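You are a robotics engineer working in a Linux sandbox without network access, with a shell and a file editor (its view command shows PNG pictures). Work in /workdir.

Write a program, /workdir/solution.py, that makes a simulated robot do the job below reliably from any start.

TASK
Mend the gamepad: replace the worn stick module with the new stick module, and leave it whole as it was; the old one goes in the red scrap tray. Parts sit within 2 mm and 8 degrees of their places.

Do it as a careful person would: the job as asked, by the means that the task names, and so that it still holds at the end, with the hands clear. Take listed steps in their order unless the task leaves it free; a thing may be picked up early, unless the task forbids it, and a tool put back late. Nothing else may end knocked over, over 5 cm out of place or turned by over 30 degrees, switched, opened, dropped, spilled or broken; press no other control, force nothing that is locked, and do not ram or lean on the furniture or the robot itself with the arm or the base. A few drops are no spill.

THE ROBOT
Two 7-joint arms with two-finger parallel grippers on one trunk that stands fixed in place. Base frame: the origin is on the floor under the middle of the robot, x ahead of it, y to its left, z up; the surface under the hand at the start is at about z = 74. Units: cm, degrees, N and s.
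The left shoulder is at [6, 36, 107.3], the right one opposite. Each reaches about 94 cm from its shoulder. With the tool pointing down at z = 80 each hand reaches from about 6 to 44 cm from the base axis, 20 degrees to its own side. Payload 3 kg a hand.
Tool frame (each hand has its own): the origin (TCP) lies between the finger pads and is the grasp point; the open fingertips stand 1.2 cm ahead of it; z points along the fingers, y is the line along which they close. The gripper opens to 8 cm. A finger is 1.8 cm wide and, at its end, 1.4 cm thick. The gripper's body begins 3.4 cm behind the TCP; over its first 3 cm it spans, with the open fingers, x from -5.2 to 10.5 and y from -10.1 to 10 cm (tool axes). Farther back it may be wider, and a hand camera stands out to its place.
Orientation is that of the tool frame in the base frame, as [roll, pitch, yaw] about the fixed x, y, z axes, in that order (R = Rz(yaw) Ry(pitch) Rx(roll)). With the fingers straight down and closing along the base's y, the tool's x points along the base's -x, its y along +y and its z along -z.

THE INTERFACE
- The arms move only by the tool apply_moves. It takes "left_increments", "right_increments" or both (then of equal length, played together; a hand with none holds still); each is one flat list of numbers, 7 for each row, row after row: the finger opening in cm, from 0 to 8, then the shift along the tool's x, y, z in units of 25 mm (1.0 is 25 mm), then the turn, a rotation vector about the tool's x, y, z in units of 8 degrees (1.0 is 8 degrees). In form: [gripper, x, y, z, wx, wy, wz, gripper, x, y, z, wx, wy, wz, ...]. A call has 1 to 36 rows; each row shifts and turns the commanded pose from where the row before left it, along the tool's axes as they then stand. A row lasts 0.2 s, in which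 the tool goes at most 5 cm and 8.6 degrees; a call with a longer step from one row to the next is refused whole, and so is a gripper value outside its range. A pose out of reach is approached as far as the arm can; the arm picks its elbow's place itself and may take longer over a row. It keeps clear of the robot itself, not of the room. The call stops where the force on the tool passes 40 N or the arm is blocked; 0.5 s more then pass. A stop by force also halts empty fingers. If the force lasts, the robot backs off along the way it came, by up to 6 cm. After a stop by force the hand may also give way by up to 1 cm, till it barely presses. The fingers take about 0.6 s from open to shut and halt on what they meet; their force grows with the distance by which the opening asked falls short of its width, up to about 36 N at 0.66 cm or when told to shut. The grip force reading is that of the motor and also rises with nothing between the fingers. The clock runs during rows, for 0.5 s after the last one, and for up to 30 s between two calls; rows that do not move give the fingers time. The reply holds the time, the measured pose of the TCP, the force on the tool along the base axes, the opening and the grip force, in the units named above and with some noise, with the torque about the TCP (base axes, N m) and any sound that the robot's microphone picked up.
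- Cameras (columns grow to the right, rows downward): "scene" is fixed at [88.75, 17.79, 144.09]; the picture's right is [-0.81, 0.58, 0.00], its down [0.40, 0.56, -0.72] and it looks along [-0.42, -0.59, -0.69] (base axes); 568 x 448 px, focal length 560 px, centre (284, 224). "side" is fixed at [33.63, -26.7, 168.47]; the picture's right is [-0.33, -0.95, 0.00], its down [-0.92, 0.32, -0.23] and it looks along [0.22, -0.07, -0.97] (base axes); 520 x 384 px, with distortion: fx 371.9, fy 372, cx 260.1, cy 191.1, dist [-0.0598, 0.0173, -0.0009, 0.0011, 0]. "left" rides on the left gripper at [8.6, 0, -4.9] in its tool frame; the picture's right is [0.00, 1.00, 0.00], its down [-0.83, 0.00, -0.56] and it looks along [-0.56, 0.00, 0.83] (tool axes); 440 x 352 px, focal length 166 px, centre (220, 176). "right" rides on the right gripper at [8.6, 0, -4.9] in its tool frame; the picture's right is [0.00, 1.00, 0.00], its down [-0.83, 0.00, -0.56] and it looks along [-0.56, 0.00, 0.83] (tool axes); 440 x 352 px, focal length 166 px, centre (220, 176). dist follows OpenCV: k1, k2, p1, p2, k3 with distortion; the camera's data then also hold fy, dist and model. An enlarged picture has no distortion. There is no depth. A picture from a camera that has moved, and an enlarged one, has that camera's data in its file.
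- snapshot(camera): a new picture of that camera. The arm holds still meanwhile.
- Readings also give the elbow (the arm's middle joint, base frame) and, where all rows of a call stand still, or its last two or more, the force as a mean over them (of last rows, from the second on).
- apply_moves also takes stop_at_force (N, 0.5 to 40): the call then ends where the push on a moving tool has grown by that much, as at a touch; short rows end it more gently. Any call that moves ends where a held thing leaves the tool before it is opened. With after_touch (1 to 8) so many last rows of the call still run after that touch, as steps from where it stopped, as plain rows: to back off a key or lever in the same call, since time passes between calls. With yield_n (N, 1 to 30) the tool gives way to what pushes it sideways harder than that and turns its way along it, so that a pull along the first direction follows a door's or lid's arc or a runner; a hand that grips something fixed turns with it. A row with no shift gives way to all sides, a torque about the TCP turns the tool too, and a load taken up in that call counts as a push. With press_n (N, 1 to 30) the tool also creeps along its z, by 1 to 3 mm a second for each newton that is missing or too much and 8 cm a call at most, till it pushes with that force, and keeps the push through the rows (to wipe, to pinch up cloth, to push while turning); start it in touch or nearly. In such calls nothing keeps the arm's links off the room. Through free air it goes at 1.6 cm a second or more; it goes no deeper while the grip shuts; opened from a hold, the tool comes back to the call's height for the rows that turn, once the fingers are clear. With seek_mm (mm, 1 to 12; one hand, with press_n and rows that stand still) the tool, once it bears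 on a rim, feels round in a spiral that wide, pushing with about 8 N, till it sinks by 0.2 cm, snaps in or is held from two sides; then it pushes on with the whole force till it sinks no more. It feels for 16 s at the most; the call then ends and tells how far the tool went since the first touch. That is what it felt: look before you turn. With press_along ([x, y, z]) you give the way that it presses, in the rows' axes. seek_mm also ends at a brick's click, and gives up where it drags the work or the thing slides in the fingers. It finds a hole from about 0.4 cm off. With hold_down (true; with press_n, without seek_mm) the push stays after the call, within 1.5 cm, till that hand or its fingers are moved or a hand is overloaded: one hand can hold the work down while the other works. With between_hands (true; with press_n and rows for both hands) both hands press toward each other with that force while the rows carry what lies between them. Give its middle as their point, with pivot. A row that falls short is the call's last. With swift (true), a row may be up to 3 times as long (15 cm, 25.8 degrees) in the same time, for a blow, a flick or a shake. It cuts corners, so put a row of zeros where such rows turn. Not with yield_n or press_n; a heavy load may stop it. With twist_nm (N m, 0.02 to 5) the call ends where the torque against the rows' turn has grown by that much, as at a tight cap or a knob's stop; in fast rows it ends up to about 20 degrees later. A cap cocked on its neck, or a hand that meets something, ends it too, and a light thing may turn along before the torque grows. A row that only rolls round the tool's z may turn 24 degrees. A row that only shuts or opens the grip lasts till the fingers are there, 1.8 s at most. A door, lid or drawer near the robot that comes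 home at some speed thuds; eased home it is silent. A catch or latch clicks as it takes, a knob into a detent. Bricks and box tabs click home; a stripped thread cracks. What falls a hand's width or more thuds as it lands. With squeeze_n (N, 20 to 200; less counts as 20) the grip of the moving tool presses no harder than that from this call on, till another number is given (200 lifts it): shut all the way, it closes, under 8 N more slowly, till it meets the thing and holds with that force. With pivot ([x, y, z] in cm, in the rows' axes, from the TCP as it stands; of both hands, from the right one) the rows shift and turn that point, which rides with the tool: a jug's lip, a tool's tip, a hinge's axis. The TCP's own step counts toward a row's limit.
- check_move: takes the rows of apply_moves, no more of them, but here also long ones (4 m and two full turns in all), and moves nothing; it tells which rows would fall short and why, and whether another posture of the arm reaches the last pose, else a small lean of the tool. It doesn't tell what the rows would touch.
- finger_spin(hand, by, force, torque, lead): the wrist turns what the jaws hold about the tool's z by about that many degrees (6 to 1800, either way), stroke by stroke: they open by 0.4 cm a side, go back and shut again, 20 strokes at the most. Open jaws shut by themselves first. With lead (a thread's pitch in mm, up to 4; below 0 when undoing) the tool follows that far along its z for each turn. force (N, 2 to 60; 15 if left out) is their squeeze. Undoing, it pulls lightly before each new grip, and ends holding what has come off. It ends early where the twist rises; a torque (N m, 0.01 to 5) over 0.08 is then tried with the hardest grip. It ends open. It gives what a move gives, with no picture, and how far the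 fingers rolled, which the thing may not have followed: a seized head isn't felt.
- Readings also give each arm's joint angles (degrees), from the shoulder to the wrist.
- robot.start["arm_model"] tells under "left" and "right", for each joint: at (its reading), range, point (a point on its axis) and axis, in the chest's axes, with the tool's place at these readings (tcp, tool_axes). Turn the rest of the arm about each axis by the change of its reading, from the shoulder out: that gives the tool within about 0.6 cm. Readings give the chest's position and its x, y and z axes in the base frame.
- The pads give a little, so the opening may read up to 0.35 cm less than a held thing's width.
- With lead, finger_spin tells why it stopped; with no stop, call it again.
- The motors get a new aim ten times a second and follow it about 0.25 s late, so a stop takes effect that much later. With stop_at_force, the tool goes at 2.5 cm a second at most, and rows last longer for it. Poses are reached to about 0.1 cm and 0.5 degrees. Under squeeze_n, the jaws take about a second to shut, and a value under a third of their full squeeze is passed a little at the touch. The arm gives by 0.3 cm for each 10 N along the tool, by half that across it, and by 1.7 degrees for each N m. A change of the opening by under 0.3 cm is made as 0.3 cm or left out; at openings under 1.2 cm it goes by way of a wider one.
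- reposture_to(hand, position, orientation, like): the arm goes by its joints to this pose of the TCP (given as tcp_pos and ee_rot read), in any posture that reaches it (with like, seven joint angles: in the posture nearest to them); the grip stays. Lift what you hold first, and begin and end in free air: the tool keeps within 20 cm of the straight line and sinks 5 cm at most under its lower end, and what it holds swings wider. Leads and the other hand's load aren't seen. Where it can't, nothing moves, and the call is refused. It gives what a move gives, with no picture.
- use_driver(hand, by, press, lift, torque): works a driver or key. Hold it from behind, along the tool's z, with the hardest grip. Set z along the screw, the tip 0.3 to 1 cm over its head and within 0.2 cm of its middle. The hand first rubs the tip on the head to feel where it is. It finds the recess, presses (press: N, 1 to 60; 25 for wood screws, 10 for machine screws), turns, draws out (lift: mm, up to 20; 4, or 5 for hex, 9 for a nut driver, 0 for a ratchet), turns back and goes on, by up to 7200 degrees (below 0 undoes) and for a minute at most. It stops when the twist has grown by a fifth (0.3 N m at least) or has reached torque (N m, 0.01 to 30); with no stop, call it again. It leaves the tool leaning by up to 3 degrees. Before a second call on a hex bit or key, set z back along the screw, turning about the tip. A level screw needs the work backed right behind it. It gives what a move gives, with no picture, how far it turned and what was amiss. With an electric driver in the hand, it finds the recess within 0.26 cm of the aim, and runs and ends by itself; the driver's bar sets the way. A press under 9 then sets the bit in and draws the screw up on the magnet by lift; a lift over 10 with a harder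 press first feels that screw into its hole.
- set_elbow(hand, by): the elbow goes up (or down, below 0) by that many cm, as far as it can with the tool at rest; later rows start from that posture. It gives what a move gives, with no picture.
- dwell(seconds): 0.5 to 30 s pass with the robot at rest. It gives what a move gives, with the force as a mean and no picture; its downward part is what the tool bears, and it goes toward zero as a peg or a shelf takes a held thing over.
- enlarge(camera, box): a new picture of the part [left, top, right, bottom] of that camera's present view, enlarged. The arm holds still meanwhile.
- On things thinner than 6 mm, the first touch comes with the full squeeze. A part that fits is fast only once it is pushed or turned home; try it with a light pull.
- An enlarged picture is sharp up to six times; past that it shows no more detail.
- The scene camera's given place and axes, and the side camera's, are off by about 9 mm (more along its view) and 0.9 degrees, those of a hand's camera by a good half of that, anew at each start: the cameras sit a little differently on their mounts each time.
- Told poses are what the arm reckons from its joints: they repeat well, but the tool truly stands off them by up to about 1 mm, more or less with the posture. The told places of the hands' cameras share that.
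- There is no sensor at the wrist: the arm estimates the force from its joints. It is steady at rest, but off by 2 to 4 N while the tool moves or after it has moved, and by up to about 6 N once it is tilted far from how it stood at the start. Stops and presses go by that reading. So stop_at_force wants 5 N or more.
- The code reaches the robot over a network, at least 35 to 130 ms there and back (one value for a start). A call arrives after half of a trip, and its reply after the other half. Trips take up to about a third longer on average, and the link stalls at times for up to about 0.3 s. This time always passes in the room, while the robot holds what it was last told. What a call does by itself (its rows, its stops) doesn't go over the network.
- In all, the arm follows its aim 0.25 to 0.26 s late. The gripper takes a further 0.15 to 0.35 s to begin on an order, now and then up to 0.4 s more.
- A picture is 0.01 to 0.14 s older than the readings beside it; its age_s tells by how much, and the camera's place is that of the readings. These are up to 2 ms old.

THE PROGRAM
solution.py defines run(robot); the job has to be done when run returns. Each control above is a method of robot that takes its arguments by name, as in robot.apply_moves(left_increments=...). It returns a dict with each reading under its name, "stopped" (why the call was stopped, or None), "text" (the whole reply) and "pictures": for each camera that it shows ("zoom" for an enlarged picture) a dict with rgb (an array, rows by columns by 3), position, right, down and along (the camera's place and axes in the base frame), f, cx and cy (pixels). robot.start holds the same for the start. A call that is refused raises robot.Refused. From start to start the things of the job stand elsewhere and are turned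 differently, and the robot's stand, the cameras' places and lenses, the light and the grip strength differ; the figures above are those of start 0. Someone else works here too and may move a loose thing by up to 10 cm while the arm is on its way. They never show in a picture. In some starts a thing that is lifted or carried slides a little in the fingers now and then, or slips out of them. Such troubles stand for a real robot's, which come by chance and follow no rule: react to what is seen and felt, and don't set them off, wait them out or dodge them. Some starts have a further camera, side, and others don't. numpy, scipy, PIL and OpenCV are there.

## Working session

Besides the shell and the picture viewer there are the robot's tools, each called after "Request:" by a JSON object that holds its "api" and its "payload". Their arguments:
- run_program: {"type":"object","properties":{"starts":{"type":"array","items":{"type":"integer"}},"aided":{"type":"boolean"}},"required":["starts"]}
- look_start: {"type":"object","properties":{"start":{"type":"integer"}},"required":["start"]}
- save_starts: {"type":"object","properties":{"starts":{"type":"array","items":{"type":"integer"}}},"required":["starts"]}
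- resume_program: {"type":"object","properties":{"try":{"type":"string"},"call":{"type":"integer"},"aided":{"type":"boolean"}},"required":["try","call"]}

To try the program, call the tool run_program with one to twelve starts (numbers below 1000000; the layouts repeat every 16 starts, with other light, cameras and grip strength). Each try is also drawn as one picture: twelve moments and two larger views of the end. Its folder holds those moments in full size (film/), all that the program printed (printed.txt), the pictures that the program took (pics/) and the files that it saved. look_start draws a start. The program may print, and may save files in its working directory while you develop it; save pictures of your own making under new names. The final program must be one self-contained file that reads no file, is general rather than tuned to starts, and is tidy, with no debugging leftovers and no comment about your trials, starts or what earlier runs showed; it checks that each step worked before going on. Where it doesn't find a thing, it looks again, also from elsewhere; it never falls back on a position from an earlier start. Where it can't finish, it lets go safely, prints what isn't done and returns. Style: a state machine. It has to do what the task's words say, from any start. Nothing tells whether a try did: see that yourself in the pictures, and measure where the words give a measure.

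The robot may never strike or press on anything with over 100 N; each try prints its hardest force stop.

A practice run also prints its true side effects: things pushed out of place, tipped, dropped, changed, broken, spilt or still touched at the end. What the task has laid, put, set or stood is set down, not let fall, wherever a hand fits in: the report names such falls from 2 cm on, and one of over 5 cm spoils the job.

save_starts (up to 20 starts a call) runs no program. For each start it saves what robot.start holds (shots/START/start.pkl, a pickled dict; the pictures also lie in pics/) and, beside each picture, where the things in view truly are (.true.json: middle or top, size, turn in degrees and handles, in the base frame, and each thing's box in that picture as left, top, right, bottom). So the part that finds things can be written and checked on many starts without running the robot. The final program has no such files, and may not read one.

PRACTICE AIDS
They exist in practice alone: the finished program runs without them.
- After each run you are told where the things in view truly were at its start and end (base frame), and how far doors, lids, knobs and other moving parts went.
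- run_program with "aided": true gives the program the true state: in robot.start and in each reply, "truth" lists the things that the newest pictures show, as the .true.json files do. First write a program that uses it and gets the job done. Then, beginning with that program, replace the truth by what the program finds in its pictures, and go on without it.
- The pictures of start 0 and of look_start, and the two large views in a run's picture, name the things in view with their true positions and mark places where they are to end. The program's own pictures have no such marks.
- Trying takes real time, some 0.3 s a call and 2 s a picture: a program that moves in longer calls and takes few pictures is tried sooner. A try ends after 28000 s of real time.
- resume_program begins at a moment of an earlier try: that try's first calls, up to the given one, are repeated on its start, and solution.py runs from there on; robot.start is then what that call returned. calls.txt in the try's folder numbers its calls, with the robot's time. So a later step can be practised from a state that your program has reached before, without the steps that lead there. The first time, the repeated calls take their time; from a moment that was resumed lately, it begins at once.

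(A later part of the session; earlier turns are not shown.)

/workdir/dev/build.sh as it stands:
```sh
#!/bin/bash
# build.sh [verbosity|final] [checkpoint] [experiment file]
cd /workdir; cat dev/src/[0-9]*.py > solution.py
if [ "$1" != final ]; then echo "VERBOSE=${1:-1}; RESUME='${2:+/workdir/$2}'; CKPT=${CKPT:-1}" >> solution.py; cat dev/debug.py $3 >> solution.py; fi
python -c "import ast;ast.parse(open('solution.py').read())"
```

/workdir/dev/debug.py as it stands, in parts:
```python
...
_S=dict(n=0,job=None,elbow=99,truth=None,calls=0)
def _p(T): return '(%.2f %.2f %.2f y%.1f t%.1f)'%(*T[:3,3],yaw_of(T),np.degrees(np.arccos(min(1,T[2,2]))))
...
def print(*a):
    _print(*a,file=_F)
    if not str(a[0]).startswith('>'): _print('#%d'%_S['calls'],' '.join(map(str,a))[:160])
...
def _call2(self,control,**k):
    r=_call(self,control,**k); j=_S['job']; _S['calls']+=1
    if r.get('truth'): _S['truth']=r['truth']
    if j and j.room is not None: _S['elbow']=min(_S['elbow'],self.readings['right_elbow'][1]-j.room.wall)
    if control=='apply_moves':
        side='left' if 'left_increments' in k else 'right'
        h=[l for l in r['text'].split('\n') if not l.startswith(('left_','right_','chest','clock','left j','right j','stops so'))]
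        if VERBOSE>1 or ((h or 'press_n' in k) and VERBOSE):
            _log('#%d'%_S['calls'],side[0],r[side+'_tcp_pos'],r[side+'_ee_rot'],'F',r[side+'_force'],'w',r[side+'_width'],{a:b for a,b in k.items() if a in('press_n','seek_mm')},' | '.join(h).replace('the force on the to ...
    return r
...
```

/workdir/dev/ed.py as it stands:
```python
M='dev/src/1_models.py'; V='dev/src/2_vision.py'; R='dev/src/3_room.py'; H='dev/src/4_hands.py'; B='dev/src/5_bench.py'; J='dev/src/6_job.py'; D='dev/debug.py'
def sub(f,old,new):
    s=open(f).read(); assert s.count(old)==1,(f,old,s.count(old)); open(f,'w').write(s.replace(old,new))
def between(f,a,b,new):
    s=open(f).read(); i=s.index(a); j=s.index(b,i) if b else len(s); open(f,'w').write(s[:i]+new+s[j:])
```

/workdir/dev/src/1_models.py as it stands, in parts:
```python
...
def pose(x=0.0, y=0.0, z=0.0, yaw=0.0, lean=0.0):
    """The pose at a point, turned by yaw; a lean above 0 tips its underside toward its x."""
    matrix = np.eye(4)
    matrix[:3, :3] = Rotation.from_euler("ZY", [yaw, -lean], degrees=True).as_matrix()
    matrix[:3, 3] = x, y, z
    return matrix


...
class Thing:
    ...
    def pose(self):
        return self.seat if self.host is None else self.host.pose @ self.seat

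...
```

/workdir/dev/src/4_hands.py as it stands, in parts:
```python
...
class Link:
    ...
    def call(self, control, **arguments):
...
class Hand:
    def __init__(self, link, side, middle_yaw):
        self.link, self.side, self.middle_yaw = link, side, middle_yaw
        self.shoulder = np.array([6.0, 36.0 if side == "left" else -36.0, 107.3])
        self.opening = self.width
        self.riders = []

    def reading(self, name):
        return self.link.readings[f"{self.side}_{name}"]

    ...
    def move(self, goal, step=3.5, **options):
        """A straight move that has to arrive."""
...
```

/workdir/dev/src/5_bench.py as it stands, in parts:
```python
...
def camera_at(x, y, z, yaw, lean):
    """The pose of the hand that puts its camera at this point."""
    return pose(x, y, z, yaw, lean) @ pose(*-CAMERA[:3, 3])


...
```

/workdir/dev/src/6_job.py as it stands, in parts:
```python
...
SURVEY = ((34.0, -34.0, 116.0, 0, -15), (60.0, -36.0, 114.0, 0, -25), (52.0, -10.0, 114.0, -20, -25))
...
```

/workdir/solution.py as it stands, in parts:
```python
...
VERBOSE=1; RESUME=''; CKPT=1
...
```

```bash
cd /workdir; python - <<'E'
exec(open('dev/ed.py').read())
sub(H,"self.opening = self.width\n","self.opening = min(self.width, 8.0)\n")
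sub(D,"'stops so'))]","'stops so'))]\n        hard=[l for l in h if l.startswith('hardest')]; h=[l for l in h if not l.startswith('hardest')]\n        if hard and hard!=_S.get('hard'): _S['hard']=hard; print('HARD',hard[0])")
sub(D,"'w',r[side+'_width'],","'w',r[side+'_width'],'E',np.round(r[side+'_elbow']).astype(int),np.round(r[side+'_joint angles']).astype(int) if VERBOSE>1 else '',")
E
grep -n "hardest" runs/034_start2/log.txt | head -3 | cut -c1-250; sed -n 1,70p runs/034_start2/log.txt | cut -c1-200; ls runs/034_start2/*.pkl; sed -n 60,110p runs/034_start2/calls.txt | cut -c1-150
```

```text
35:   #102 r [46.26, -33.18, 101.12] [179.4, -1.3, -91.3] F [-0.8, 0.3, -0.1] w 7.99 {} the right forearm leant on something, up to 47 N | hardest press of base, trunk or arm so far: 46 N | stopped in row 4 (right hand): the arm was blocked (forearm 
38:   #103 r [46.23, -33.2, 104.57] [179.5, -1.3, -91.3] F [-0.3, 1.7, -1.2] w 7.99 {} hardest press of base, trunk or arm so far: 46 N
40:   #104 r [46.13, -32.96, 107.28] [179.3, -1.6, -91.0] F [-0.9, 1.0, -0.6] w 7.99 {} the right forearm leant on something, up to 44 N | hardest press of base, trunk or arm so far: 46 N | stopped in row 2 (right hand): the arm was blocked (forearm 
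> survey  #3 t5 elb 99
> feel_table  #9 t11 elb 99
   #14 r [45.06, -27.49, 75.25] [179.9, 0.3, 180.0] F [-0.8, -0.1, -0.2] w 0.0 {} stopped in row 14 (right hand): TOUCH
> calibrate  #15 t28 elb 12
   f1 fit gamepad (61.90 -32.64 74.05 y-108.3 t0.0) d [0.22 0.31 0.  ] [ 0.   0.  -0.3] gamep 0.97 direc 0.90 right 1.00 facep 1.00 left  1.00 all 0.98 T[0.4 0.1] y-108.0 t0 [ 0.02  0.02 -0.22 -0.6  -
   f2 fit gamepad (62.28 -32.54 74.05 y-108.3 t0.0) d [-0.21  0.34  0.  ] [0. 0. 0.] gamep 0.96 direc 0.95 right 1.00 facep 1.00 left  1.00 all 0.99 T[0. 0.] y-108.0 t0 [ 0.1   0.35  0.02 -0.56 -0.2  
   f3 fit gamepad (62.28 -32.54 74.05 y-108.3 t0.0) d [-0. -0.  0.] [ 0.   0.  -0.1] gamep 0.96 direc 0.93 right 1.00 facep 1.00 left  1.00 all 0.98 T[0. 0.] y-108.0 t0 [ 0.04  0.34  0.01 -0.58 -0.13 
   f4 fit gamepad (62.28 -32.54 74.05 y-108.4 t0.0) d [-0. -0.  0.] [ 0.  0. -0.] gamep 0.96 direc 0.95 right 1.00 facep 1.00 left  1.00 all 0.99 T[0. 0.] y-108.0 t0 [ 0.01  0.36  0.03 -0.53 -0.1   0.
   f5 fit gamepad (62.27 -32.54 74.05 y-108.4 t0.0) d [ 0. -0.  0.] [ 0.   0.  -0.1] gamep 0.96 direc 0.96 right 1.00 facep 1.00 left  1.00 all 0.99 T[0. 0.] y-108.0 t0 [ 0.03  0.37  0.03 -0.51 -0.15 
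   f6 fit gamepad (62.28 -32.53 74.05 y-107.8 t0.0) d [-0.01  0.    0.  ] [0.  0.  0.7] gamep 0.94 direc 0.96 right 0.99 facep 1.00 left  0.99 all 0.98 T[0. 0.] y-108.0 t0 [-0.04  0.4   0.04 -0.47  0.
> choose  #33 t55 elb 12
> move_pad right cap #36 t64 elb 12
   f7 fit gamepad (62.22 -32.50 74.05 y-107.8 t0.0) d [-0.01 -0.07  0.  ] [ 0.  0. -0.] gamep 0.95 direc 1.00 right 0.98 facep 1.00 left  0.98 all 0.99 T[ 0.1 -0. ] y-108.0 t0 
   f8 fit gamepad (56.99 -33.48 74.05 y-91.9 t0.0) d [-0.03 -0.    0.  ] [0.  0.  0.1] gamep 1.00 direc 1.00 right 0.98 facep 1.00 left  1.00 all 1.00 T[0.1 0. ] y-93.0 t0 
> choose right cap #49 t86 elb 12
> take_off right cap #53 t92 elb 12
   f9 fit gamepad (56.96 -33.45 74.05 y-91.9 t0.0) d [-0.04 -0.03  0.  ] [ 0.  0. -0.] gamep 0.57 direc 1.00 right 0.96 facep 1.00 left  1.00 all 0.92 T[ 0.1 -0. ] y-93.0 t0 
   #66 r [56.04, -35.3, 79.38] [-179.8, -0.3, -91.8] F [-0.7, 2.4, -1.2] w 1.75 {} heard: pop
> park right cap #67 t114 elb 12
   f10 HAND right cap (56.03 -35.55 79.48 y-91.9 t3.6) d [0.27 0.01 0.31] [0.1 3.6 0. ] right 0.91 all 0.91 T[ 0.1  0.3 -0.3] y-93.0 t0 
   #71 r [66.1, -36.02, 75.9] [-179.8, -3.8, -91.8] F [-0.7, 1.7, 1.5] w 1.75 {} stopped in row 7 (right hand): TOUCH
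   f11 fit right cap (66.05 -36.10 74.05 y-91.9 t0.0) d [-0.31  0.02  0.  ] [ 0.  0. -0.] right 1.00 all 1.00 T[ 0. -0.] y-93.0 t0 
> choose right cap #74 t125 elb 12
> take_off left cap #78 t132 elb 12
   f12 fit gamepad (56.97 -33.49 74.05 y-92.0 t0.0) d [0.04 0.02 0.  ] [ 0.   0.  -0.1] left  1.00 facep 1.00 gamep 0.99 direc 1.00 all 1.00 T[0.1 0. ] y-93.0 t0 
   #91 r [56.1, -31.5, 79.38] [180.0, -0.1, -91.5] F [-0.8, 1.1, -0.3] w 1.75 {} heard: pop
> park left cap #92 t153 elb 12
   f13 HAND left cap (56.04 -31.57 79.16 y-92.0 t0.5) d [ 0.05 -0.08  0.07] [-0.5  0.1 -0. ] left  1.00 all 1.00 T[ 0.1  0.1 -0.1] y-92.0 t0 
   f14 HAND left cap (56.05 -31.48 79.09 y-92.0 t0.4) d [-0.04 -0.07 -0.  ] [-0.1  0.4 -0. ] left  1.00 all 1.00 T[ 0. -0. -0.] y-92.0 t0 
   f15 fit left cap (46.43 -33.45 74.05 y-92.1 t0.0) d [-0.02 -0.02  0.  ] [ 0.  0. -0.] left  1.00 all 1.00 T[ 0.1 -0.1] y-93.0 t0 
> choose left cap #99 t164 elb 12
   #101 r [46.46, -33.48, 100.03] [179.8, -0.8, -91.6] F [-0.7, 0.6, 0.1] w 7.99 {} the right forearm leant on something, up to 30 N | stopped in row 8 (right hand): the arm was blocked (forearm on so
choose: the right hand was stopped: stopped in row 8 (right hand): the arm was blocked (forearm on something outside); the commanded pose is now the measured one
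> recover left cap #101 t169 elb 10
   #102 r [46.26, -33.18, 101.12] [179.4, -1.3, -91.3] F [-0.8, 0.3, -0.1] w 7.99 {} the right forearm leant on something, up to 47 N | hardest press of base, trunk or arm so far: 46 N | stopped in ro
recover: the right hand was stopped: stopped in row 4 (right hand): the arm was blocked (forearm on something outside); the commanded pose is now the measured one
> recover left cap #102 t171 elb 10
   #103 r [46.23, -33.2, 104.57] [179.5, -1.3, -91.3] F [-0.3, 1.7, -1.2] w 7.99 {} hardest press of base, trunk or arm so far: 46 N
> choose left cap #103 t172 elb 10
   #104 r [46.13, -32.96, 107.28] [179.3, -1.6, -91.0] F [-0.9, 1.0, -0.6] w 7.99 {} the right forearm leant on something, up to 44 N | hardest press of base, trunk or arm so far: 46 N | stopped in ro
choose: the right hand was stopped: stopped in row 2 (right hand): the arm was blocked (forearm on something outside); the commanded pose is now the measured one
> recover left cap #104 t174 elb 10
   #105 r [46.12, -32.95, 110.74] [179.3, -1.6, -91.0] F [-0.7, 1.2, -1.6] w 7.99 {} hardest press of base, trunk or arm so far: 46 N
> choose left cap #105 t176 elb 10
   #106 r [54.27, -12.64, 110.71] [-179.9, -24.9, -90.0] F [-0.4, 1.0, 0.3] w 7.99 {} hardest press of base, trunk or arm so far: 46 N
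   #107 r [54.2, -12.78, 108.19] [-179.9, -25.0, -90.0] F [-1.0, 1.9, 0.6] w 7.99 {} hardest press of base, trunk or arm so far: 46 N
> take_off direction disc #108 t179 elb 10
   #109 r [54.21, -12.78, 108.09] [-180.0, -25.1, -90.0] F [-1.2, 1.9, 0.6] w 4.0 {} hardest press of base, trunk or arm so far: 46 N
   #110 r [57.74, -28.63, 108.12] [-180.0, 21.2, -49.9] F [-1.7, 1.0, -0.2] w 4.0 {} hardest press of base, trunk or arm so far: 46 N
   #111 r [57.71, -28.81, 82.36] [179.9, 21.2, -50.1] F [0.0, 0.8, 0.4] w 4.0 {} hardest press of base, trunk or arm so far: 46 N
   f16 fit gamepad (56.96 -33.53 74.05 y-91.5 t0.0) d [ 0.04 -0.01  0.  ] [0.  0.  0.4] direc 0.95 facep 1.00 gamep 0.54 all 0.95 T[0.  0.1] y-92.0 t0 
   #113 r [57.7, -28.76, 81.64] [179.7, 20.7, -49.7] F [-0.8, 0.6, 0.7] w 4.0 {} hardest press of base, trunk or arm so far: 46 N
   #114 r [57.69, -28.78, 81.63] [-179.6, 21.0, -49.4] F [-0.9, 0.2, 1.1] w 4.0 {} hardest press of base, trunk or arm so far: 46 N
   #115 r [57.7, -28.72, 81.6] [179.9, 21.1, -49.6] F [-0.8, 1.4, 1.6] w 4.0 {} hardest press of base, trunk or arm so far: 46 N
   #116 r [57.69, -28.74, 81.61] [179.9, 21.1, -49.6] F [-1.0, 1.3, 1.2] w 4.0 {} hardest press of base, trunk or arm so far: 46 N
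   #117 r [57.72, -28.71, 78.85] [179.9, 21.1, -49.6] F [-0.6, 1.2, 0.8] w 4.0 {} hardest press of base, trunk or arm so far: 46 N
   #118 r [57.73, -28.71, 78.84] [-180.0, 21.1, -49.6] F [-0.5, 1.3, 0.8] w 2.27 {} hardest press of base, trunk or arm so far: 46 N
   #119 l [40.82, -19.63, 91.52] [180.0, 26.5, 121.4] F [-2.0, 0.5, 0.3] w 7.99 {} hardest press of base, trunk or arm so far: 46 N
   #120 l [45.58, -27.37, 82.77] [-179.9, 27.3, 121.4] F [-0.4, -1.2, -0.5] w 7.99 {} hardest press of base, trunk or arm so far: 46 N
   #121 l [47.12, -29.99, 78.65] [-179.9, 27.3, 121.4] F [-1.8, 0.0, 0.9] w 7.99 {} hardest press of base, trunk or arm so far: 46 N
   #122 l [47.09, -29.86, 77.5] [179.3, 27.0, 121.4] F [-0.6, -2.0, 1.8] w 7.99 {} hardest press of base, trunk or arm so far: 46 N | stopped in row 17 (left hand): TOUCH
   #123 l [47.07, -29.92, 77.43] [178.8, 27.2, 121.7] F [-5.2, 5.1, 14.7] w 7.99 {'press_n': 15.0} hardest press of base, trunk or arm so far: 46 N
   #124 r [57.68, -28.72, 79.68] [179.9, 21.1, -49.6] F [-1.0, 0.8, -0.4] w 2.27 {} heard: pop | hardest press of base, trunk or arm so far: 46 N
   #125 l [47.06, -29.9, 77.56] [179.8, 26.9, 121.4] F [-0.6, -1.3, -0.5] w 7.99 {} hardest press of base, trunk or arm so far: 46 N
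   #126 l [47.17, -29.91, 78.49] [178.8, 27.0, 122.0] F [0.2, -0.4, -0.1] w 7.99 {} hardest press of base, trunk or arm so far: 46 N
   #127 l [45.49, -27.35, 82.57] [179.8, 27.3, 121.1] F [-2.0, -2.4, -0.4] w 7.99 {} hardest press of base, trunk or arm so far: 46 N
   #128 l [40.85, -19.66, 91.77] [-179.7, 27.3, 121.8] F [-0.6, -2.5, -1.2] w 7.99 {} hardest press of base, trunk or arm so far: 46 N
   #129 l [30.12, 29.96, 108.3] [179.7, -0.1, 120.0] F [-0.8, -2.5, 0.0] w 7.99 {} hardest press of base, trunk or arm so far: 46 N
   #130 l [30.01, 30.0, 108.0] [-179.8, -0.4, 120.1] F [-0.6, -1.0, 0.8] w 7.99 {} hardest press of base, trunk or arm so far: 46 N
   #131 r [57.74, -28.73, 80.22] [179.9, 21.1, -49.6] F [-0.6, 1.6, -1.0] w 2.27 {} hardest press of base, trunk or arm so far: 46 N
runs/034_start2/ck_015.pkl
runs/034_start2/ck_033.pkl
runs/034_start2/ck_036.pkl
runs/034_start2/ck_049.pkl
runs/034_start2/ck_053.pkl
runs/034_start2/ck_067.pkl
runs/034_start2/ck_074.pkl
runs/034_start2/ck_078.pkl
runs/034_start2/ck_092.pkl
runs/034_start2/ck_099.pkl
runs/034_start2/ck_101.pkl
runs/034_start2/ck_102.pkl
runs/034_start2/ck_103.pkl
runs/034_start2/ck_104.pkl
runs/034_start2/ck_105.pkl
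runs/034_start2/ck_108.pkl
runs/034_start2/ck_131.pkl
runs/034_start2/ck_141.pkl
runs/034_start2/ck_145.pkl
runs/034_start2/ck_156.pkl
60 103.0 s apply_moves
61 103.9 s apply_moves
62 104.9 s apply_moves
63 105.8 s apply_moves
64 108.0 s apply_moves
65 110.8 s apply_moves
66 112.1 s apply_moves
67 113.9 s apply_moves
68 114.0 s enlarge
69 115.9 s apply_moves
70 118.9 s apply_moves
71 120.9 s apply_moves
72 123.2 s apply_moves
73 124.6 s apply_moves
74 124.6 s enlarge
75 127.3 s apply_moves
76 129.7 s apply_moves
77 131.9 s apply_moves
78 131.9 s snapshot
79 135.8 s apply_moves
80 137.6 s apply_moves
81 139.8 s apply_moves
82 139.8 s enlarge
83 140.7 s apply_moves
84 141.7 s apply_moves
85 142.7 s apply_moves
86 143.6 s apply_moves
87 144.6 s apply_moves
88 145.5 s apply_moves
89 147.7 s apply_moves
90 150.1 s apply_moves
91 151.4 s apply_moves
92 153.2 s apply_moves
93 153.3 s enlarge
94 155.1 s apply_moves
95 157.8 s apply_moves
96 159.8 s apply_moves
97 162.3 s apply_moves
98 163.7 s apply_moves
99 163.8 s enlarge
100 166.5 s apply_moves
101 168.6 s apply_moves
102 170.9 s apply_moves
103 172.4 s apply_moves
104 174.4 s apply_moves
105 175.8 s apply_moves
106 178.0 s apply_moves
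107 178.7 s apply_moves
108 178.8 s snapshot
109 182.1 s apply_moves
110 185.0 s apply_moves
```

```bash
cd /workdir; cat > dev/exp/e2.py <<'E'
def experiment(job):
    h=job.right
    def st(t): print(t,_p(h.pose),'E',h.reading('elbow'),h.reading('joint angles'))
    print('wall',job.room.wall); st('0')
    def go(*a):
        try: h.move(pose(*a))
        except Trouble as e: print(e)
        st('go')
    def up(by):
        try:
            r=job.link.call('set_elbow',hand='right',by=by); print([l for l in r['text'].split('\n') if not l.startswith(('left_','right_','chest','clock'))])
        except Trouble as e: print(e)
        st('elb')
    go(46,-25,90,0); go(46,-25,106,0); go(46,-25,90,0)
    go(46,-25,90,88); go(46,-25,106,88); go(46,-25,90,88); go(46,-25,106,88)
    up(5)
    go(46,-25,90,88); go(46,-25,106,88)
    go(56,-25,90,88); go(56,-25,90,88,20); go(56,-25,90,128,20); go(56,-25,90,0)
    go(46,-25,106,0)
E
dev/build.sh 1 runs/034_start2/ck_033.pkl dev/exp/e2.py
```

```text
(no output)
```

Request:
{"api": "resume_program", "payload": {"try": "034_start2", "call": 33, "aided": true}}

```text
start 2: the program ran to its end; ended at 83 s after 15 calls; force stops 0; side effects: none; picture: runs/035_start2/film.png
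truly, at the start (base frame, cm): gamepad shell middle [60.4, -31.9, 75.9], turned -108.0 degrees; stick module middle [64.2, -17.3, 76.0], turned -109.0 degrees; faceplate middle [62.3, -32.5, 76.8], turned -108.0 degrees; thumb cap middle [62.1, -30.4, 78.1], turned -108.0 degrees; thumb cap middle [60.8, -34.0, 78.1], turned -108.0 degrees; direction disc middle [64.4, -28.1, 77.7], turned -108.0 degrees; red scrap tray top [52.0, -13.0, 74.4], turned 16.0 degrees; blue plug middle [52.4, 2.6, 74.6], turned -90.0 degrees; red scrap tray middle [52.0, -13.0, 75.0], turned -164.0 degrees; blue plug middle [52.4, 7.4, 74.6], turned -90.0 degrees; pink parts holder middle [64.2, -17.3, 74.5], turned -109.0 degrees; blue lead middle [41.2, 5.0, 74.3]; orange plug middle [52.4, 13.6, 74.5], turned -90.0 degrees; orange plug middle [52.4, 18.4, 74.5], turned -90.0 degrees; orange lead middle [41.2, 16.0, 74.3]; wiring chart middle [84.4, 21.5, 92.8], turned -90.0 degrees
truly, at the end (base frame, cm): gamepad shell middle [60.4, -31.9, 75.9], turned -108.0 degrees; stick module middle [64.2, -17.3, 76.0], turned -109.0 degrees; faceplate middle [62.3, -32.5, 76.8], turned -108.0 degrees; thumb cap middle [62.1, -30.4, 78.1], turned -108.0 degrees; thumb cap middle [60.8, -34.0, 78.1], turned -108.0 degrees; direction disc middle [64.4, -28.1, 77.7], turned -108.0 degrees; red scrap tray top [52.0, -13.0, 74.4], turned 16.0 degrees; red scrap tray middle [52.0, -13.0, 75.0], turned -164.0 degrees; green lead middle [41.2, 27.0, 74.3]; pink parts holder middle [64.2, -17.3, 74.5], turned -109.0 degrees; orange lead middle [41.2, 16.0, 74.3]; green plug middle [52.7, 29.4, 74.6], turned -90.0 degrees; green plug middle [52.7, 24.6, 74.6], turned -90.0 degrees; blue plug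 middle [52.4, 2.6, 74.6], turned -90.0 degrees; orange plug middle [52.4, 18.4, 74.5], turned -90.0 degrees; orange plug middle [52.4, 13.6, 74.5], turned -90.0 degrees
o (45.98 -25.01 89.93 y-0.2 t0.5) E [12.09, -36.2, 139.4] [50.0, -5.3, -35.5, 153.7, -6.8, 30.3, 20.6]
#35 the right hand was stopped: stopped in row 5 (right hand): the arm was blocked (forearm on something outside); the commanded pose is now the measured one
#35 go (46.10 -24.83 103.52 y0.0 t0.4) E [4.79, -43.59, 138.99] [47.8, -24.0, -31.2, 145.8, -14.8, 55.6, 27.2]
#36 go (45.91 -25.16 90.00 y0.0 t0.1) E [12.11, -36.2, 139.41] [50.1, -5.3, -35.8, 153.4, -5.9, 31.1, 19.5]
#37 go (46.09 -24.97 90.00 y88.1 t0.3) E [12.4, -36.69, 139.3] [59.9, -5.7, -45.7, 152.9, -7.8, 31.6, -67.1]
#38 HARD hardest press of base, trunk or arm so far: 38 N
#38 the right hand was stopped: stopped in row 5 (right hand): the arm was blocked (forearm on something outside); the commanded pose is now the measured one
#38 go (45.75 -24.88 100.06 y87.9 t0.3) E [6.19, -42.79, 139.2] [49.5, -21.2, -33.9, 148.6, -15.4, 50.5, -60.5]
#39 go (45.96 -25.03 90.00 y88.0 t0.4) E [12.2, -36.3, 139.4] [52.7, -5.3, -38.3, 153.2, -6.7, 31.5, -67.7]
#40 the right hand was stopped: stopped in row 5 (right hand): the arm was blocked (forearm on something outside); the commanded pose is now the measured one
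#40 go (45.94 -25.03 101.62 y87.9 t0.4) E [5.51, -43.6, 139.1] [49.4, -23.0, -33.7, 147.6, -15.5, 52.6, -60.6]
#41 ['right hand out of reach, approached as far as the arm can: row 1', 'the right forearm leant on something, up to 4 N', 'hardest press of base, trunk or arm so 
#41 elb (45.95 -25.01 101.62 y87.9 t0.4) E [4.7, -41.03, 139.6] [37.7, -20.7, -22.3, 147.8, -9.5, 51.6, -65.3]
#42 go (46.04 -24.97 89.92 y87.9 t0.3) E [12.01, -35.49, 139.39] [39.4, -4.5, -24.6, 153.4, -4.1, 30.6, -69.5]
#43 go (45.95 -25.14 106.13 y88.0 t0.3) E [3.01, -41.71, 139.3] [36.3, -24.1, -20.0, 143.7, -9.1, 59.3, -65.4]
#44 go (56.02 -25.01 90.02 y87.9 t0.3) E [18.59, -30.89, 136.99] [36.1, 10.4, -23.4, 134.8, 7.5, 36.0, -80.9]
#45 go (55.98 -24.91 89.90 y88.2 t19.5) E [18.91, -32.29, 137.09] [26.2, 9.9, -16.8, 135.4, 38.1, 37.3, -109.7]
#46 go (55.99 -25.04 89.94 y128.1 t20.1) E [21.19, -32.11, 135.9] [22.0, 14.4, -14.5, 126.4, 26.3, 53.3, -138.9]
#47 go (55.97 -25.00 89.98 y-0.3 t0.3) E [18.3, -29.9, 136.9] [45.0, 11.3, -32.1, 134.7, 10.6, 36.4, 5.1]
#48 the right hand was stopped: stopped in row 6 (right hand): the arm was blocked (forearm on something outside); the commanded pose is now the measured one
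#48 go (46.38 -25.02 105.32 y0.3 t0.6) E [4.2, -43.61, 139.0] [46.0, -24.8, -29.3, 144.0, -14.2, 58.2, 26.2]
```

```bash
cd /workdir; cat > dev/exp/e2.py <<'E'
def experiment(job):
    h=job.right
    def st(t): print(t,_p(h.pose),'E',h.reading('elbow'),h.reading('joint angles'))
    print('wall',job.room.wall); st('0')
    def go(*a):
        try: h.move(pose(*a) if len(a)>1 else a[0])
        except Trouble as e: print(e)
        st('go')
    def rep(q3=0):
        q=np.array(h.reading('joint angles')); q[0]+=(q[2]-q3)*np.cos(np.radians(q[1])); q[2]=q3
        t=job.link.readings['clock']
        try:
            r=job.link.call('reposture_to',hand='right',position=h.reading('tcp_pos'),orientation=h.reading('ee_rot'),like=q.tolist()); print([l for l in r['text'].split('\n') if not l.startswith(('left_','right_','chest','clock'))],r['clock']-t)
        except Trouble as e: print(e)
        st('rep')
    go(46,-25,90,0); rep()
    go(46,-25,106,0); 
    for i in range(2):
        go(54,-12.7,108,90,-25); go(57,-35,108,88); go(57,-35,84,88); go(46,-33,84,88); go(46,-33,108,88)
    rep(); go(54,-12.7,108,90,-25); rep()
    for v in SURVEY: go(camera_at(*v))
E
dev/build.sh 1 runs/034_start2/ck_033.pkl dev/exp/e2.py
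```

```text
(no output)
```

Request:
{"api": "resume_program", "payload": {"try": "034_start2", "call": 33, "aided": true}}

```text
start 2: the program ran to its end; ended at 94 s after 19 calls; force stops 0; side effects: none; picture: runs/036_start2/film.png
truly, at the start (base frame, cm): gamepad shell middle [60.4, -31.9, 75.9], turned -108.0 degrees; stick module middle [64.2, -17.3, 76.0], turned -109.0 degrees; faceplate middle [62.3, -32.5, 76.8], turned -108.0 degrees; thumb cap middle [62.1, -30.4, 78.1], turned -108.0 degrees; thumb cap middle [60.8, -34.0, 78.1], turned -108.0 degrees; direction disc middle [64.4, -28.1, 77.7], turned -108.0 degrees; red scrap tray top [52.0, -13.0, 74.4], turned 16.0 degrees; blue plug middle [52.4, 2.6, 74.6], turned -90.0 degrees; red scrap tray middle [52.0, -13.0, 75.0], turned -164.0 degrees; blue plug middle [52.4, 7.4, 74.6], turned -90.0 degrees; pink parts holder middle [64.2, -17.3, 74.5], turned -109.0 degrees; blue lead middle [41.2, 5.0, 74.3]; orange plug middle [52.4, 13.6, 74.5], turned -90.0 degrees; orange plug middle [52.4, 18.4, 74.5], turned -90.0 degrees; orange lead middle [41.2, 16.0, 74.3]; wiring chart middle [84.4, 21.5, 92.8], turned -90.0 degrees
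truly, at the end (base frame, cm): gamepad shell middle [60.4, -31.9, 75.9], turned -108.0 degrees; stick module middle [64.2, -17.3, 76.0], turned -109.0 degrees; faceplate middle [62.3, -32.5, 76.8], turned -108.0 degrees; thumb cap middle [62.1, -30.4, 78.1], turned -108.0 degrees; thumb cap middle [60.8, -34.0, 78.1], turned -108.0 degrees; direction disc middle [64.4, -28.1, 77.7], turned -108.0 degrees; red scrap tray top [52.0, -13.0, 74.4], turned 16.0 degrees; red scrap tray middle [52.0, -13.0, 75.0], turned -164.0 degrees; pink parts holder middle [64.2, -17.3, 74.5], turned -109.0 degrees; blue plug middle [52.4, 2.6, 74.6], turned -90.0 degrees; green lead middle [41.2, 27.0, 74.3]; lens brush middle [42.0, 49.0, 78.4], turned -90.0 degrees; blue plug middle [52.4, 7.4, 74.6], turned -90.0 degrees; orange lead middle [41.2, 16.0, 74.3]; blue lead middle [41.2, 5.0, 74.3]; small spray bottle middle [49.0, 49.5, 79.3], turned -90.0 degrees
#33 wall -53.5
#33 0 (66.21 -31.80 89.09 y10.1 t0.3) E [25.51, -27.8, 132.21] [34.9, 27.2, -32.3, 114.7, 20.8, 44.0, -19.9]
#34 go (45.94 -25.02 89.92 y-0.2 t0.5) E [12.09, -36.2, 139.39] [50.0, -5.3, -35.5, 153.7, -6.8, 30.3, 20.6]
#35 [] 1.7000000000000028
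#35 rep (45.92 -25.04 89.90 y-0.1 t0.3) E [11.69, -34.7, 139.4] [22.1, -4.3, -6.9, 153.7, -1.4, 30.3, 16.5]
#36 go (45.95 -25.00 106.00 y-0.1 t0.4) E [1.92, -38.39, 139.59] [21.0, -22.8, -5.2, 144.1, -2.6, 58.3, 17.7]
#37 go (54.05 -12.62 107.96 y90.1 t24.9) E [15.31, -29.89, 138.01] [32.8, 5.3, 0.4, 109.8, -20.9, 80.0, -50.6]
#38 go (56.96 -35.05 108.01 y87.8 t0.4) E [10.29, -36.99, 139.69] [17.8, -7.3, -16.2, 125.4, -2.1, 61.3, -85.1]
#39 go (56.92 -35.08 84.10 y88.3 t0.3) E [23.1, -33.39, 135.0] [14.8, 17.6, -12.9, 135.3, 7.9, 27.9, -92.8]
#40 go (46.00 -32.93 83.96 y87.7 t0.3) E [16.69, -34.49, 138.1] [18.4, 4.7, -13.3, 156.1, 2.5, 19.1, -85.0]
#41 go (45.97 -33.12 108.01 y88.2 t0.2) E [-0.2, -40.33, 139.1] [19.5, -27.1, -14.3, 144.0, -7.0, 62.5, -78.2]
#42 go (54.09 -12.74 107.95 y89.9 t25.1) E [15.51, -30.09, 137.99] [28.1, 5.4, 5.1, 109.8, -21.4, 80.3, -50.3]
#43 go (56.98 -34.92 107.93 y87.8 t0.1) E [10.51, -36.71, 139.6] [13.3, -6.9, -11.7, 125.2, -1.7, 61.5, -85.2]
#44 go (57.04 -34.98 84.03 y88.2 t0.1) E [23.19, -33.99, 134.99] [11.0, 17.6, -9.3, 135.2, 5.9, 27.6, -91.2]
#45 go (45.96 -32.97 83.92 y88.1 t0.4) E [16.71, -34.69, 138.09] [13.5, 4.6, -8.7, 156.2, 3.1, 19.0, -86.2]
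#46 go (46.04 -32.96 108.07 y87.7 t0.1) E [-0.21, -39.31, 139.2] [15.6, -26.5, -10.4, 143.6, -5.1, 62.6, -79.2]
#47 [] 1.0
#47 rep (46.03 -32.91 108.07 y87.8 t0.2) E [-0.31, -37.6, 139.29] [8.7, -26.0, -4.0, 143.6, -1.8, 62.5, -81.8]
#48 go (54.04 -12.72 108.01 y89.7 t25.0) E [15.72, -30.6, 137.99] [17.1, 5.4, 16.7, 109.9, -22.4, 80.4, -49.1]
#49 [] 1.2000000000000028
#49 rep (54.03 -12.71 108.02 y89.8 t24.9) E [15.41, -30.28, 138.1] [25.8, 5.1, 7.5, 110.1, -21.6, 79.9, -49.7]
#50 go (41.06 -33.96 109.16 y-0.1 t14.9) E [-0.3, -39.1, 139.23] [14.4, -26.7, -10.2, 139.9, -3.1, 81.3, 6.8]
#51 go (65.79 -35.99 105.98 y0.1 t25.1) E [27.49, -34.1, 131.8] [10.0, 27.0, -12.9, 80.6, 4.6, 98.1, -3.3]
#52 go (57.50 -12.00 106.12 y-20.3 t24.9) E [21.3, -29.89, 135.52] [24.1, 15.7, -5.2, 97.6, 16.8, 86.8, 35.4]
```

```bash
cd /workdir; grep -v "^   #" runs/036_start2/log.txt | cut -c1-220
```

```text
wall -53.5
0 (66.21 -31.80 89.09 y10.1 t0.3) E [25.51, -27.8, 132.21] [34.9, 27.2, -32.3, 114.7, 20.8, 44.0, -19.9]
go (45.94 -25.02 89.92 y-0.2 t0.5) E [12.09, -36.2, 139.39] [50.0, -5.3, -35.5, 153.7, -6.8, 30.3, 20.6]
[] 1.7000000000000028
rep (45.92 -25.04 89.90 y-0.1 t0.3) E [11.69, -34.7, 139.4] [22.1, -4.3, -6.9, 153.7, -1.4, 30.3, 16.5]
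go (45.95 -25.00 106.00 y-0.1 t0.4) E [1.92, -38.39, 139.59] [21.0, -22.8, -5.2, 144.1, -2.6, 58.3, 17.7]
go (54.05 -12.62 107.96 y90.1 t24.9) E [15.31, -29.89, 138.01] [32.8, 5.3, 0.4, 109.8, -20.9, 80.0, -50.6]
go (56.96 -35.05 108.01 y87.8 t0.4) E [10.29, -36.99, 139.69] [17.8, -7.3, -16.2, 125.4, -2.1, 61.3, -85.1]
go (56.92 -35.08 84.10 y88.3 t0.3) E [23.1, -33.39, 135.0] [14.8, 17.6, -12.9, 135.3, 7.9, 27.9, -92.8]
go (46.00 -32.93 83.96 y87.7 t0.3) E [16.69, -34.49, 138.1] [18.4, 4.7, -13.3, 156.1, 2.5, 19.1, -85.0]
go (45.97 -33.12 108.01 y88.2 t0.2) E [-0.2, -40.33, 139.1] [19.5, -27.1, -14.3, 144.0, -7.0, 62.5, -78.2]
go (54.09 -12.74 107.95 y89.9 t25.1) E [15.51, -30.09, 137.99] [28.1, 5.4, 5.1, 109.8, -21.4, 80.3, -50.3]
go (56.98 -34.92 107.93 y87.8 t0.1) E [10.51, -36.71, 139.6] [13.3, -6.9, -11.7, 125.2, -1.7, 61.5, -85.2]
go (57.04 -34.98 84.03 y88.2 t0.1) E [23.19, -33.99, 134.99] [11.0, 17.6, -9.3, 135.2, 5.9, 27.6, -91.2]
go (45.96 -32.97 83.92 y88.1 t0.4) E [16.71, -34.69, 138.09] [13.5, 4.6, -8.7, 156.2, 3.1, 19.0, -86.2]
go (46.04 -32.96 108.07 y87.7 t0.1) E [-0.21, -39.31, 139.2] [15.6, -26.5, -10.4, 143.6, -5.1, 62.6, -79.2]
[] 1.0
rep (46.03 -32.91 108.07 y87.8 t0.2) E [-0.31, -37.6, 139.29] [8.7, -26.0, -4.0, 143.6, -1.8, 62.5, -81.8]
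go (54.04 -12.72 108.01 y89.7 t25.0) E [15.72, -30.6, 137.99] [17.1, 5.4, 16.7, 109.9, -22.4, 80.4, -49.1]
[] 1.2000000000000028
rep (54.03 -12.71 108.02 y89.8 t24.9) E [15.41, -30.28, 138.1] [25.8, 5.1, 7.5, 110.1, -21.6, 79.9, -49.7]
go (41.06 -33.96 109.16 y-0.1 t14.9) E [-0.3, -39.1, 139.23] [14.4, -26.7, -10.2, 139.9, -3.1, 81.3, 6.8]
go (65.79 -35.99 105.98 y0.1 t25.1) E [27.49, -34.1, 131.8] [10.0, 27.0, -12.9, 80.6, 4.6, 98.1, -3.3]
go (57.50 -12.00 106.12 y-20.3 t24.9) E [21.3, -29.89, 135.52] [24.1, 15.7, -5.2, 97.6, 16.8, 86.8, 35.4]
```

```bash
cd /workdir; cat dev/t5.py; cat dev/base.py | head -30; for s in 1 3 5; do echo == $s; grep -v "^   f" runs/034_start$s/log.txt | tail -32 | cut -c1-200; done
```

```text
import glob
src=''.join(open(f).read() for f in sorted(glob.glob('dev/src/[0-9]*.py'))); exec(src)
np.set_printoptions(precision=1,suppress=True,linewidth=200)
def surf(s,step=0.6):
    ring=s.points[:32]; loc=apply(inverse(s.frame),ring)[:,:2]; pts=[]
    for a,b in zip(loc,np.roll(loc,-1,0)):
        n=int(np.linalg.norm(b-a)/step)+1; pts+=[a+(b-a)*k/n for k in range(n)]
    pts=np.array(pts); zs=np.linspace(s.low,s.high,int((s.high-s.low)/step)+2)
    P=[np.c_[pts,np.full(len(pts),z)] for z in zs]+[np.c_[pts*f,np.full(len(pts),z)] for z in (s.low,s.high) for f in (.3,.6,.8)]
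    return apply(s.frame,np.vstack(P))
def model(w):
    return [Solid('h',(2.3,10.3),0.8,3.45,10.3),cylinder('h',3.2,7,11),cylinder('h',4.5,10.3,16),Solid('h',(3,10),2.5,10.5,16),cylinder('h',5,16,29),
      block((2.3, 5.2), (-1.7, 1.7), (4.5, 8.4)),block((-11.2, -2.3), (-1.5, 1.5), (4.5, 8.2))]+finger_solids(w)
LP=np.vstack([surf(s) for s in model(0)])
def dist(L,R,w):
    P=apply(inverse(R)@L,LP); return min(s.distance(P).min() for s in model(w))
def H(p,r):
    T=pose(*p); T[:3,:3]=Rotation.from_euler('xyz',r,degrees=True).as_matrix()*TO_TOOL; return T
if __name__=='__main__':
  L=H([46.54,-20.45,77.51],[179.9,20.2,112.0]); R=H([50.09,-25.25,83.48],[179.5,0.1,-103.1]); print('collision case',dist(L,R,3.5))
  parts=dict(capL=(-1.9,-.9,5.0,1.8),disc=(-4.8,.6,4.58,2.3),plate=(.5,0,3.6,5.4),plate3=(3,0,3.6,5.4),mod=(-1.9,-.9,3.55,1.9))
  for al in (0,15,25,35,50,65):
    for lean in (20,28):
      L=pose(-6.1,-5.9,3.5,al)@pose(.4,0,0,lean=lean)
      out=''
      for n,(u,v,z,w) in parts.items():
        out+=' '+n+' '+'/'.join('%.1f'%min(dist(L,pose(u,v,z+h,180+a,l),w) for h in (0,1.5)) for a,l in (((0,0),(0,12),(0,20),(-25,0),(25,0),(25,20)) if n in('capL','disc') else ((0,0),(0,12),(0,20))))
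      print(al,lean,out)
import numpy as np, cv2, pickle
from scipy.spatial.transform import Rotation as Rot

def Rof(rpy): return Rot.from_euler('xyz', rpy, degrees=True).as_matrix()
def down(yaw, lean=0.0):
    # tool x points along heading yaw+180 ; lean>0 tips the fingers toward heading yaw
    return Rot.from_euler('z', yaw, degrees=True).as_matrix() @ Rot.from_euler('y', -lean, degrees=True).as_matrix() @ np.diag([-1.,1,-1])
class Arm:
    def __init__(s, robot, side):
        s.robot=robot; s.side=side; s.last=robot.start; s.grip=8.0
        s.sync()
    def sync(s):
        s.p=np.array(s.last[s.side+'_tcp_pos']); s.R=Rof(s.last[s.side+'_ee_rot'])
    @property
    def pos(s): return np.array(s.last[s.side+'_tcp_pos'])
    def rows(s,p,R,grip,step=3.0,turn=7.0):
        p=np.array(p,float)
        rv=Rot.from_matrix(s.R.T@R).as_rotvec()
        n=int(max(1,np.ceil(np.linalg.norm(p-s.p)/step),np.ceil(np.degrees(np.linalg.norm(rv))/turn)))
        out=[]; Rc=s.R.copy()
        for i in range(n):
            out.append([grip,*(Rc.T@(p-s.p)/n/2.5),*(np.degrees(rv)/n/8)])
            Rc=Rc@Rot.from_rotvec(rv/n).as_matrix()
        return out
    def send(s,rows,**k):
        for i in range(0,len(rows),36):
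            r=s.robot.apply_moves(**{s.side+'_increments':[float(v) for row in rows[i:i+36] for v in row]},**k)
            s.last=r
            if r['stopped']: break
        return r
== 1
> take_off direction disc #86 t147 elb 12
   #102 l [50.41, -25.58, 77.59] [-179.9, 27.1, 119.5] F [-0.2, -0.8, 2.0] w 8.0 {} stopped in row 16 (left hand): TOUCH
   #103 l [50.4, -25.58, 77.49] [178.8, 27.3, 119.3] F [-4.3, 4.1, 14.5] w 7.97 {'press_n': 15.0} 
   #104 r [60.97, -24.77, 79.58] [-179.7, 21.1, -51.6] F [1.6, -0.1, -0.6] w 2.27 {} heard: pop
> park direction disc #111 t196 elb 12
> choose direction disc #120 t208 elb 12
> take_off faceplate #124 t216 elb 12
   #133 l [49.41, -16.08, 87.08] [180.0, 27.2, 93.8] F [2.4, 1.9, 2.9] w 8.0 {} left hand out of reach, approached as far as the arm can: row 4 (row 4: the arm would meet the other arm; short by 0.9 c
   #134 l [49.41, -16.07, 87.11] [179.9, 27.3, 93.8] F [2.2, 1.9, 2.8] w 8.0 {} left hand out of reach, approached as far as the arm can: row 1 (row 1: the arm would meet the other arm; short by 1.6 c
   #135 l [49.41, -16.07, 87.11] [179.9, 27.3, 93.8] F [2.2, 1.9, 2.9] w 8.0 {} left hand out of reach, approached as far as the arm can: row 1 (row 1: the arm would meet the other arm; short by 1.6 c
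take_off: the left hand fell short
> recover faceplate #135 t236 elb 12
   #136 l [49.41, -16.07, 87.11] [179.9, 27.3, 93.8] F [2.3, 1.9, 2.9] w 8.0 {} left hand out of reach, approached as far as the arm can: row 2 (row 2: the arm would meet the other arm; short by 0.3 c
   #137 l [49.41, -16.07, 87.11] [179.9, 27.3, 93.8] F [2.3, 2.1, 2.9] w 8.0 {} left hand out of reach, approached as far as the arm can: row 1 (row 1: the arm would meet the other arm; short by 0.3 c
   #138 l [49.41, -16.07, 87.11] [179.9, 27.3, 93.8] F [2.3, 2.0, 3.0] w 8.0 {} left hand out of reach, approached as far as the arm can: row 1 (row 1: the arm would meet the other arm; short by 0.3 c
recover: the left hand fell short
> recover faceplate #138 t239 elb 12
   #139 l [49.41, -16.07, 87.11] [179.9, 27.3, 93.8] F [2.2, 2.0, 2.8] w 8.0 {} left hand out of reach, approached as far as the arm can: row 1 (row 1: the arm would meet the other arm; short by 0.3 c
   #140 l [49.41, -16.07, 87.11] [179.9, 27.3, 93.8] F [2.3, 1.9, 2.9] w 8.0 {} left hand out of reach, approached as far as the arm can: row 1 (row 1: the arm would meet the other arm; short by 0.3 c
   #141 l [49.41, -16.07, 87.11] [179.9, 27.3, 93.8] F [2.2, 2.0, 2.8] w 8.0 {} left hand out of reach, approached as far as the arm can: row 1 (row 1: the arm would meet the other arm; short by 0.3 c
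recover: the left hand fell short
> recover faceplate #141 t241 elb 12
   #142 l [49.41, -16.07, 87.11] [179.9, 27.3, 93.8] F [2.2, 1.9, 2.9] w 8.0 {} left hand out of reach, approached as far as the arm can: row 1 (row 1: the arm would meet the other arm; short by 0.3 c
   #143 l [49.41, -16.07, 87.11] [179.9, 27.3, 93.8] F [2.3, 2.0, 2.9] w 8.0 {} left hand out of reach, approached as far as the arm can: row 1 (row 1: the arm would meet the other arm; short by 0.3 c
   #144 l [49.41, -16.07, 87.11] [179.9, 27.3, 93.8] F [2.2, 2.0, 2.9] w 8.0 {} left hand out of reach, approached as far as the arm can: row 1 (row 1: the arm would meet the other arm; short by 0.3 c
recover: the left hand fell short
> give_up faceplate #144 t244 elb 12
not done: the worn module is not in the tray
not done: the new module is not on the pad
not done: the right cap is not on the pad
not done: the left cap is not on the pad
not done: the direction disc is not on the pad
== 3
> choose direction disc #142 t252 elb 11
   #143 r [48.2, -27.85, 79.33] [-179.8, 34.6, -49.3] F [-0.3, -0.8, -0.7] w 8.0 {} hardest press of base, trunk or arm so far: 45 N
   #144 r [48.03, -27.82, 108.16] [-179.6, 34.3, -49.3] F [-0.3, -1.7, -0.2] w 8.0 {} hardest press of base, trunk or arm so far: 45 N
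   #145 r [63.98, -17.77, 108.19] [-179.8, -24.7, -90.1] F [-1.6, -1.3, 0.4] w 8.0 {} hardest press of base, trunk or arm so far: 45 N
> take_off faceplate #146 t261 elb 11
   #147 r [64.05, -17.69, 108.17] [-179.8, -24.7, -90.1] F [-0.3, -2.0, 1.2] w 7.0 {} hardest press of base, trunk or arm so far: 45 N
   #148 r [61.48, -38.9, 108.19] [179.9, -0.1, -91.3] F [-2.3, -1.9, 1.0] w 7.0 {} hardest press of base, trunk or arm so far: 45 N
   #149 r [61.33, -38.84, 81.13] [179.9, -0.2, -91.3] F [-3.3, -0.3, 2.9] w 7.0 {} hardest press of base, trunk or arm so far: 45 N
   #151 r [61.33, -38.85, 80.5] [-179.9, 0.3, -91.8] F [-0.8, -1.3, 0.5] w 7.0 {} hardest press of base, trunk or arm so far: 45 N
   #152 r [61.32, -38.86, 80.4] [179.9, -0.2, -91.8] F [-1.9, 0.6, 2.1] w 7.0 {} hardest press of base, trunk or arm so far: 45 N
   #153 r [61.41, -38.93, 80.46] [179.9, -0.2, -91.3] F [-3.3, -2.7, 2.9] w 7.0 {} hardest press of base, trunk or arm so far: 45 N
   #154 r [61.26, -38.9, 80.45] [-180.0, 0.3, -91.3] F [-0.9, -2.8, 0.5] w 7.0 {} hardest press of base, trunk or arm so far: 45 N
   #155 r [61.31, -38.9, 80.43] [-180.0, 0.3, -91.8] F [-1.2, -1.6, 0.4] w 7.0 {} hardest press of base, trunk or arm so far: 45 N
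   #156 r [61.36, -38.8, 80.46] [179.9, -0.2, -91.8] F [-2.5, -1.1, 2.8] w 7.0 {} hardest press of base, trunk or arm so far: 45 N
   #157 r [61.36, -38.96, 77.64] [-179.8, -0.3, -91.5] F [-0.5, -0.9, 2.8] w 7.0 {} hardest press of base, trunk or arm so far: 45 N
   #158 r [61.36, -38.96, 77.66] [-179.8, -0.3, -91.5] F [-0.6, -0.9, 2.9] w 5.36 {} hardest press of base, trunk or arm so far: 45 N
   #159 l [49.39, -19.28, 91.7] [-179.7, 26.9, 96.6] F [-1.3, -1.3, 0.1] w 8.0 {} hardest press of base, trunk or arm so far: 45 N
   #160 l [49.98, -23.35, 87.68] [-180.0, 27.2, 96.4] F [0.1, -0.5, 0.9] w 8.0 {} left hand out of reach, approached as far as the arm can: row 4 (row 4: the arm would meet the other arm; short by 1.5
   #161 l [49.96, -23.34, 87.69] [-180.0, 27.2, 96.4] F [0.2, -0.5, 0.9] w 8.0 {} left hand out of reach, approached as far as the arm can: row 1 (row 1: the arm would meet the other arm; short by 1.7
   #162 l [49.96, -23.34, 87.69] [-180.0, 27.2, 96.4] F [0.3, -0.4, 0.9] w 8.0 {} left hand out of reach, approached as far as the arm can: row 1 (row 1: the arm would meet the other arm; short by 1.7
take_off: the left hand fell short
> recover faceplate #162 t287 elb 11
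   #163 l [49.96, -23.34, 87.69] [-180.0, 27.2, 96.4] F [0.2, -0.4, 0.8] w 8.0 {} left hand out of reach, approached as far as the arm can: row 2 (row 2: the arm would meet the other arm; short by 0.3
   #164 l [49.96, -23.34, 87.69] [-180.0, 27.2, 96.4] F [0.0, -0.5, 0.8] w 8.0 {} left hand out of reach, approached as far as the arm can: row 1 (row 1: the arm would meet the other arm; short by 0.3
   #165 l [49.95, -23.34, 87.69] [-180.0, 27.2, 96.4] F [0.1, -0.5, 0.9] w 8.0 {} left hand out of reach, approached as far as the arm can: row 1 (row 1: the arm would meet the other arm; short by 0.3
recover: the left hand fell short
> give_up faceplate #165 t290 elb 11
not done: the worn module is not in the tray
not done: the new module is not on the pad
not done: the right cap is not on the pad
not done: the left cap is not on the pad
not done: the direction disc is not on the pad
== 5
> choose left cap #98 t169 elb 15
> take_off direction disc #102 t177 elb 15
   #118 l [46.54, -33.4, 77.54] [179.9, 27.1, 95.4] F [-0.7, 0.2, 2.8] w 8.0 {} stopped in row 16 (left hand): TOUCH
   #119 l [46.55, -33.46, 77.45] [178.6, 27.3, 95.3] F [-6.6, 6.0, 15.5] w 7.92 {'press_n': 15.0} 
   #120 r [56.48, -36.9, 79.57] [-179.9, 21.3, -75.3] F [0.6, -1.4, 0.2] w 2.26 {} heard: pop
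> park direction disc #126 t224 elb 15
   #130 r [62.81, -29.93, 75.75] [180.0, 10.1, -75.1] F [1.1, -0.3, 1.6] w 2.26 {} stopped in row 3 (right hand): TOUCH
> choose direction disc #133 t234 elb 15
> take_off faceplate #137 t241 elb 15
   #153 l [46.71, -31.47, 77.55] [179.8, 26.8, 70.8] F [-1.5, -1.5, 1.8] w 8.0 {} stopped in row 16 (left hand): TOUCH
   #154 l [46.72, -31.49, 77.42] [178.4, 26.9, 70.2] F [-6.2, 2.6, 14.9] w 7.92 {'press_n': 15.0} 
   #156 r [52.7, -43.07, 78.03] [179.7, 0.5, -117.4] F [0.6, -0.2, 2.9] w 5.37 {} heard: pop
take_off: the faceplate did not come off
> recover faceplate #156 t280 elb 15
> choose faceplate #163 t292 elb 15
> take_off faceplate #167 t299 elb 15
   #183 l [46.69, -31.43, 77.54] [179.6, 26.8, 70.3] F [-3.1, -1.3, 2.6] w 8.0 {} stopped in row 18 (left hand): TOUCH
   #184 l [46.71, -31.44, 77.45] [178.7, 27.0, 69.8] F [-4.9, 6.7, 14.5] w 7.92 {'press_n': 15.0} 
   #186 r [52.75, -42.95, 77.82] [-179.8, -0.1, -117.8] F [1.4, -1.0, 0.5] w 5.34 {} stopped in row 8 (right hand): TOUCH
take_off: the faceplate did not come off
> recover faceplate #186 t338 elb 15
> choose faceplate #193 t352 elb 15
> take_off faceplate #197 t358 elb 15
   #213 l [46.79, -31.43, 77.55] [179.8, 27.1, 70.3] F [-3.2, -1.1, 3.1] w 7.97 {} stopped in row 18 (left hand): TOUCH
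   #214 l [46.83, -31.41, 77.48] [179.0, 27.1, 69.5] F [-7.2, 2.0, 14.2] w 7.92 {'press_n': 15.0} 
take_off: the faceplate did not come off
> give_up faceplate #216 t397 elb 15
not done: the worn module is not in the tray
not done: the new module is not on the pad
not done: the right cap is not on the pad
not done: the left cap is not on the pad
not done: the direction disc is not on the pad
```

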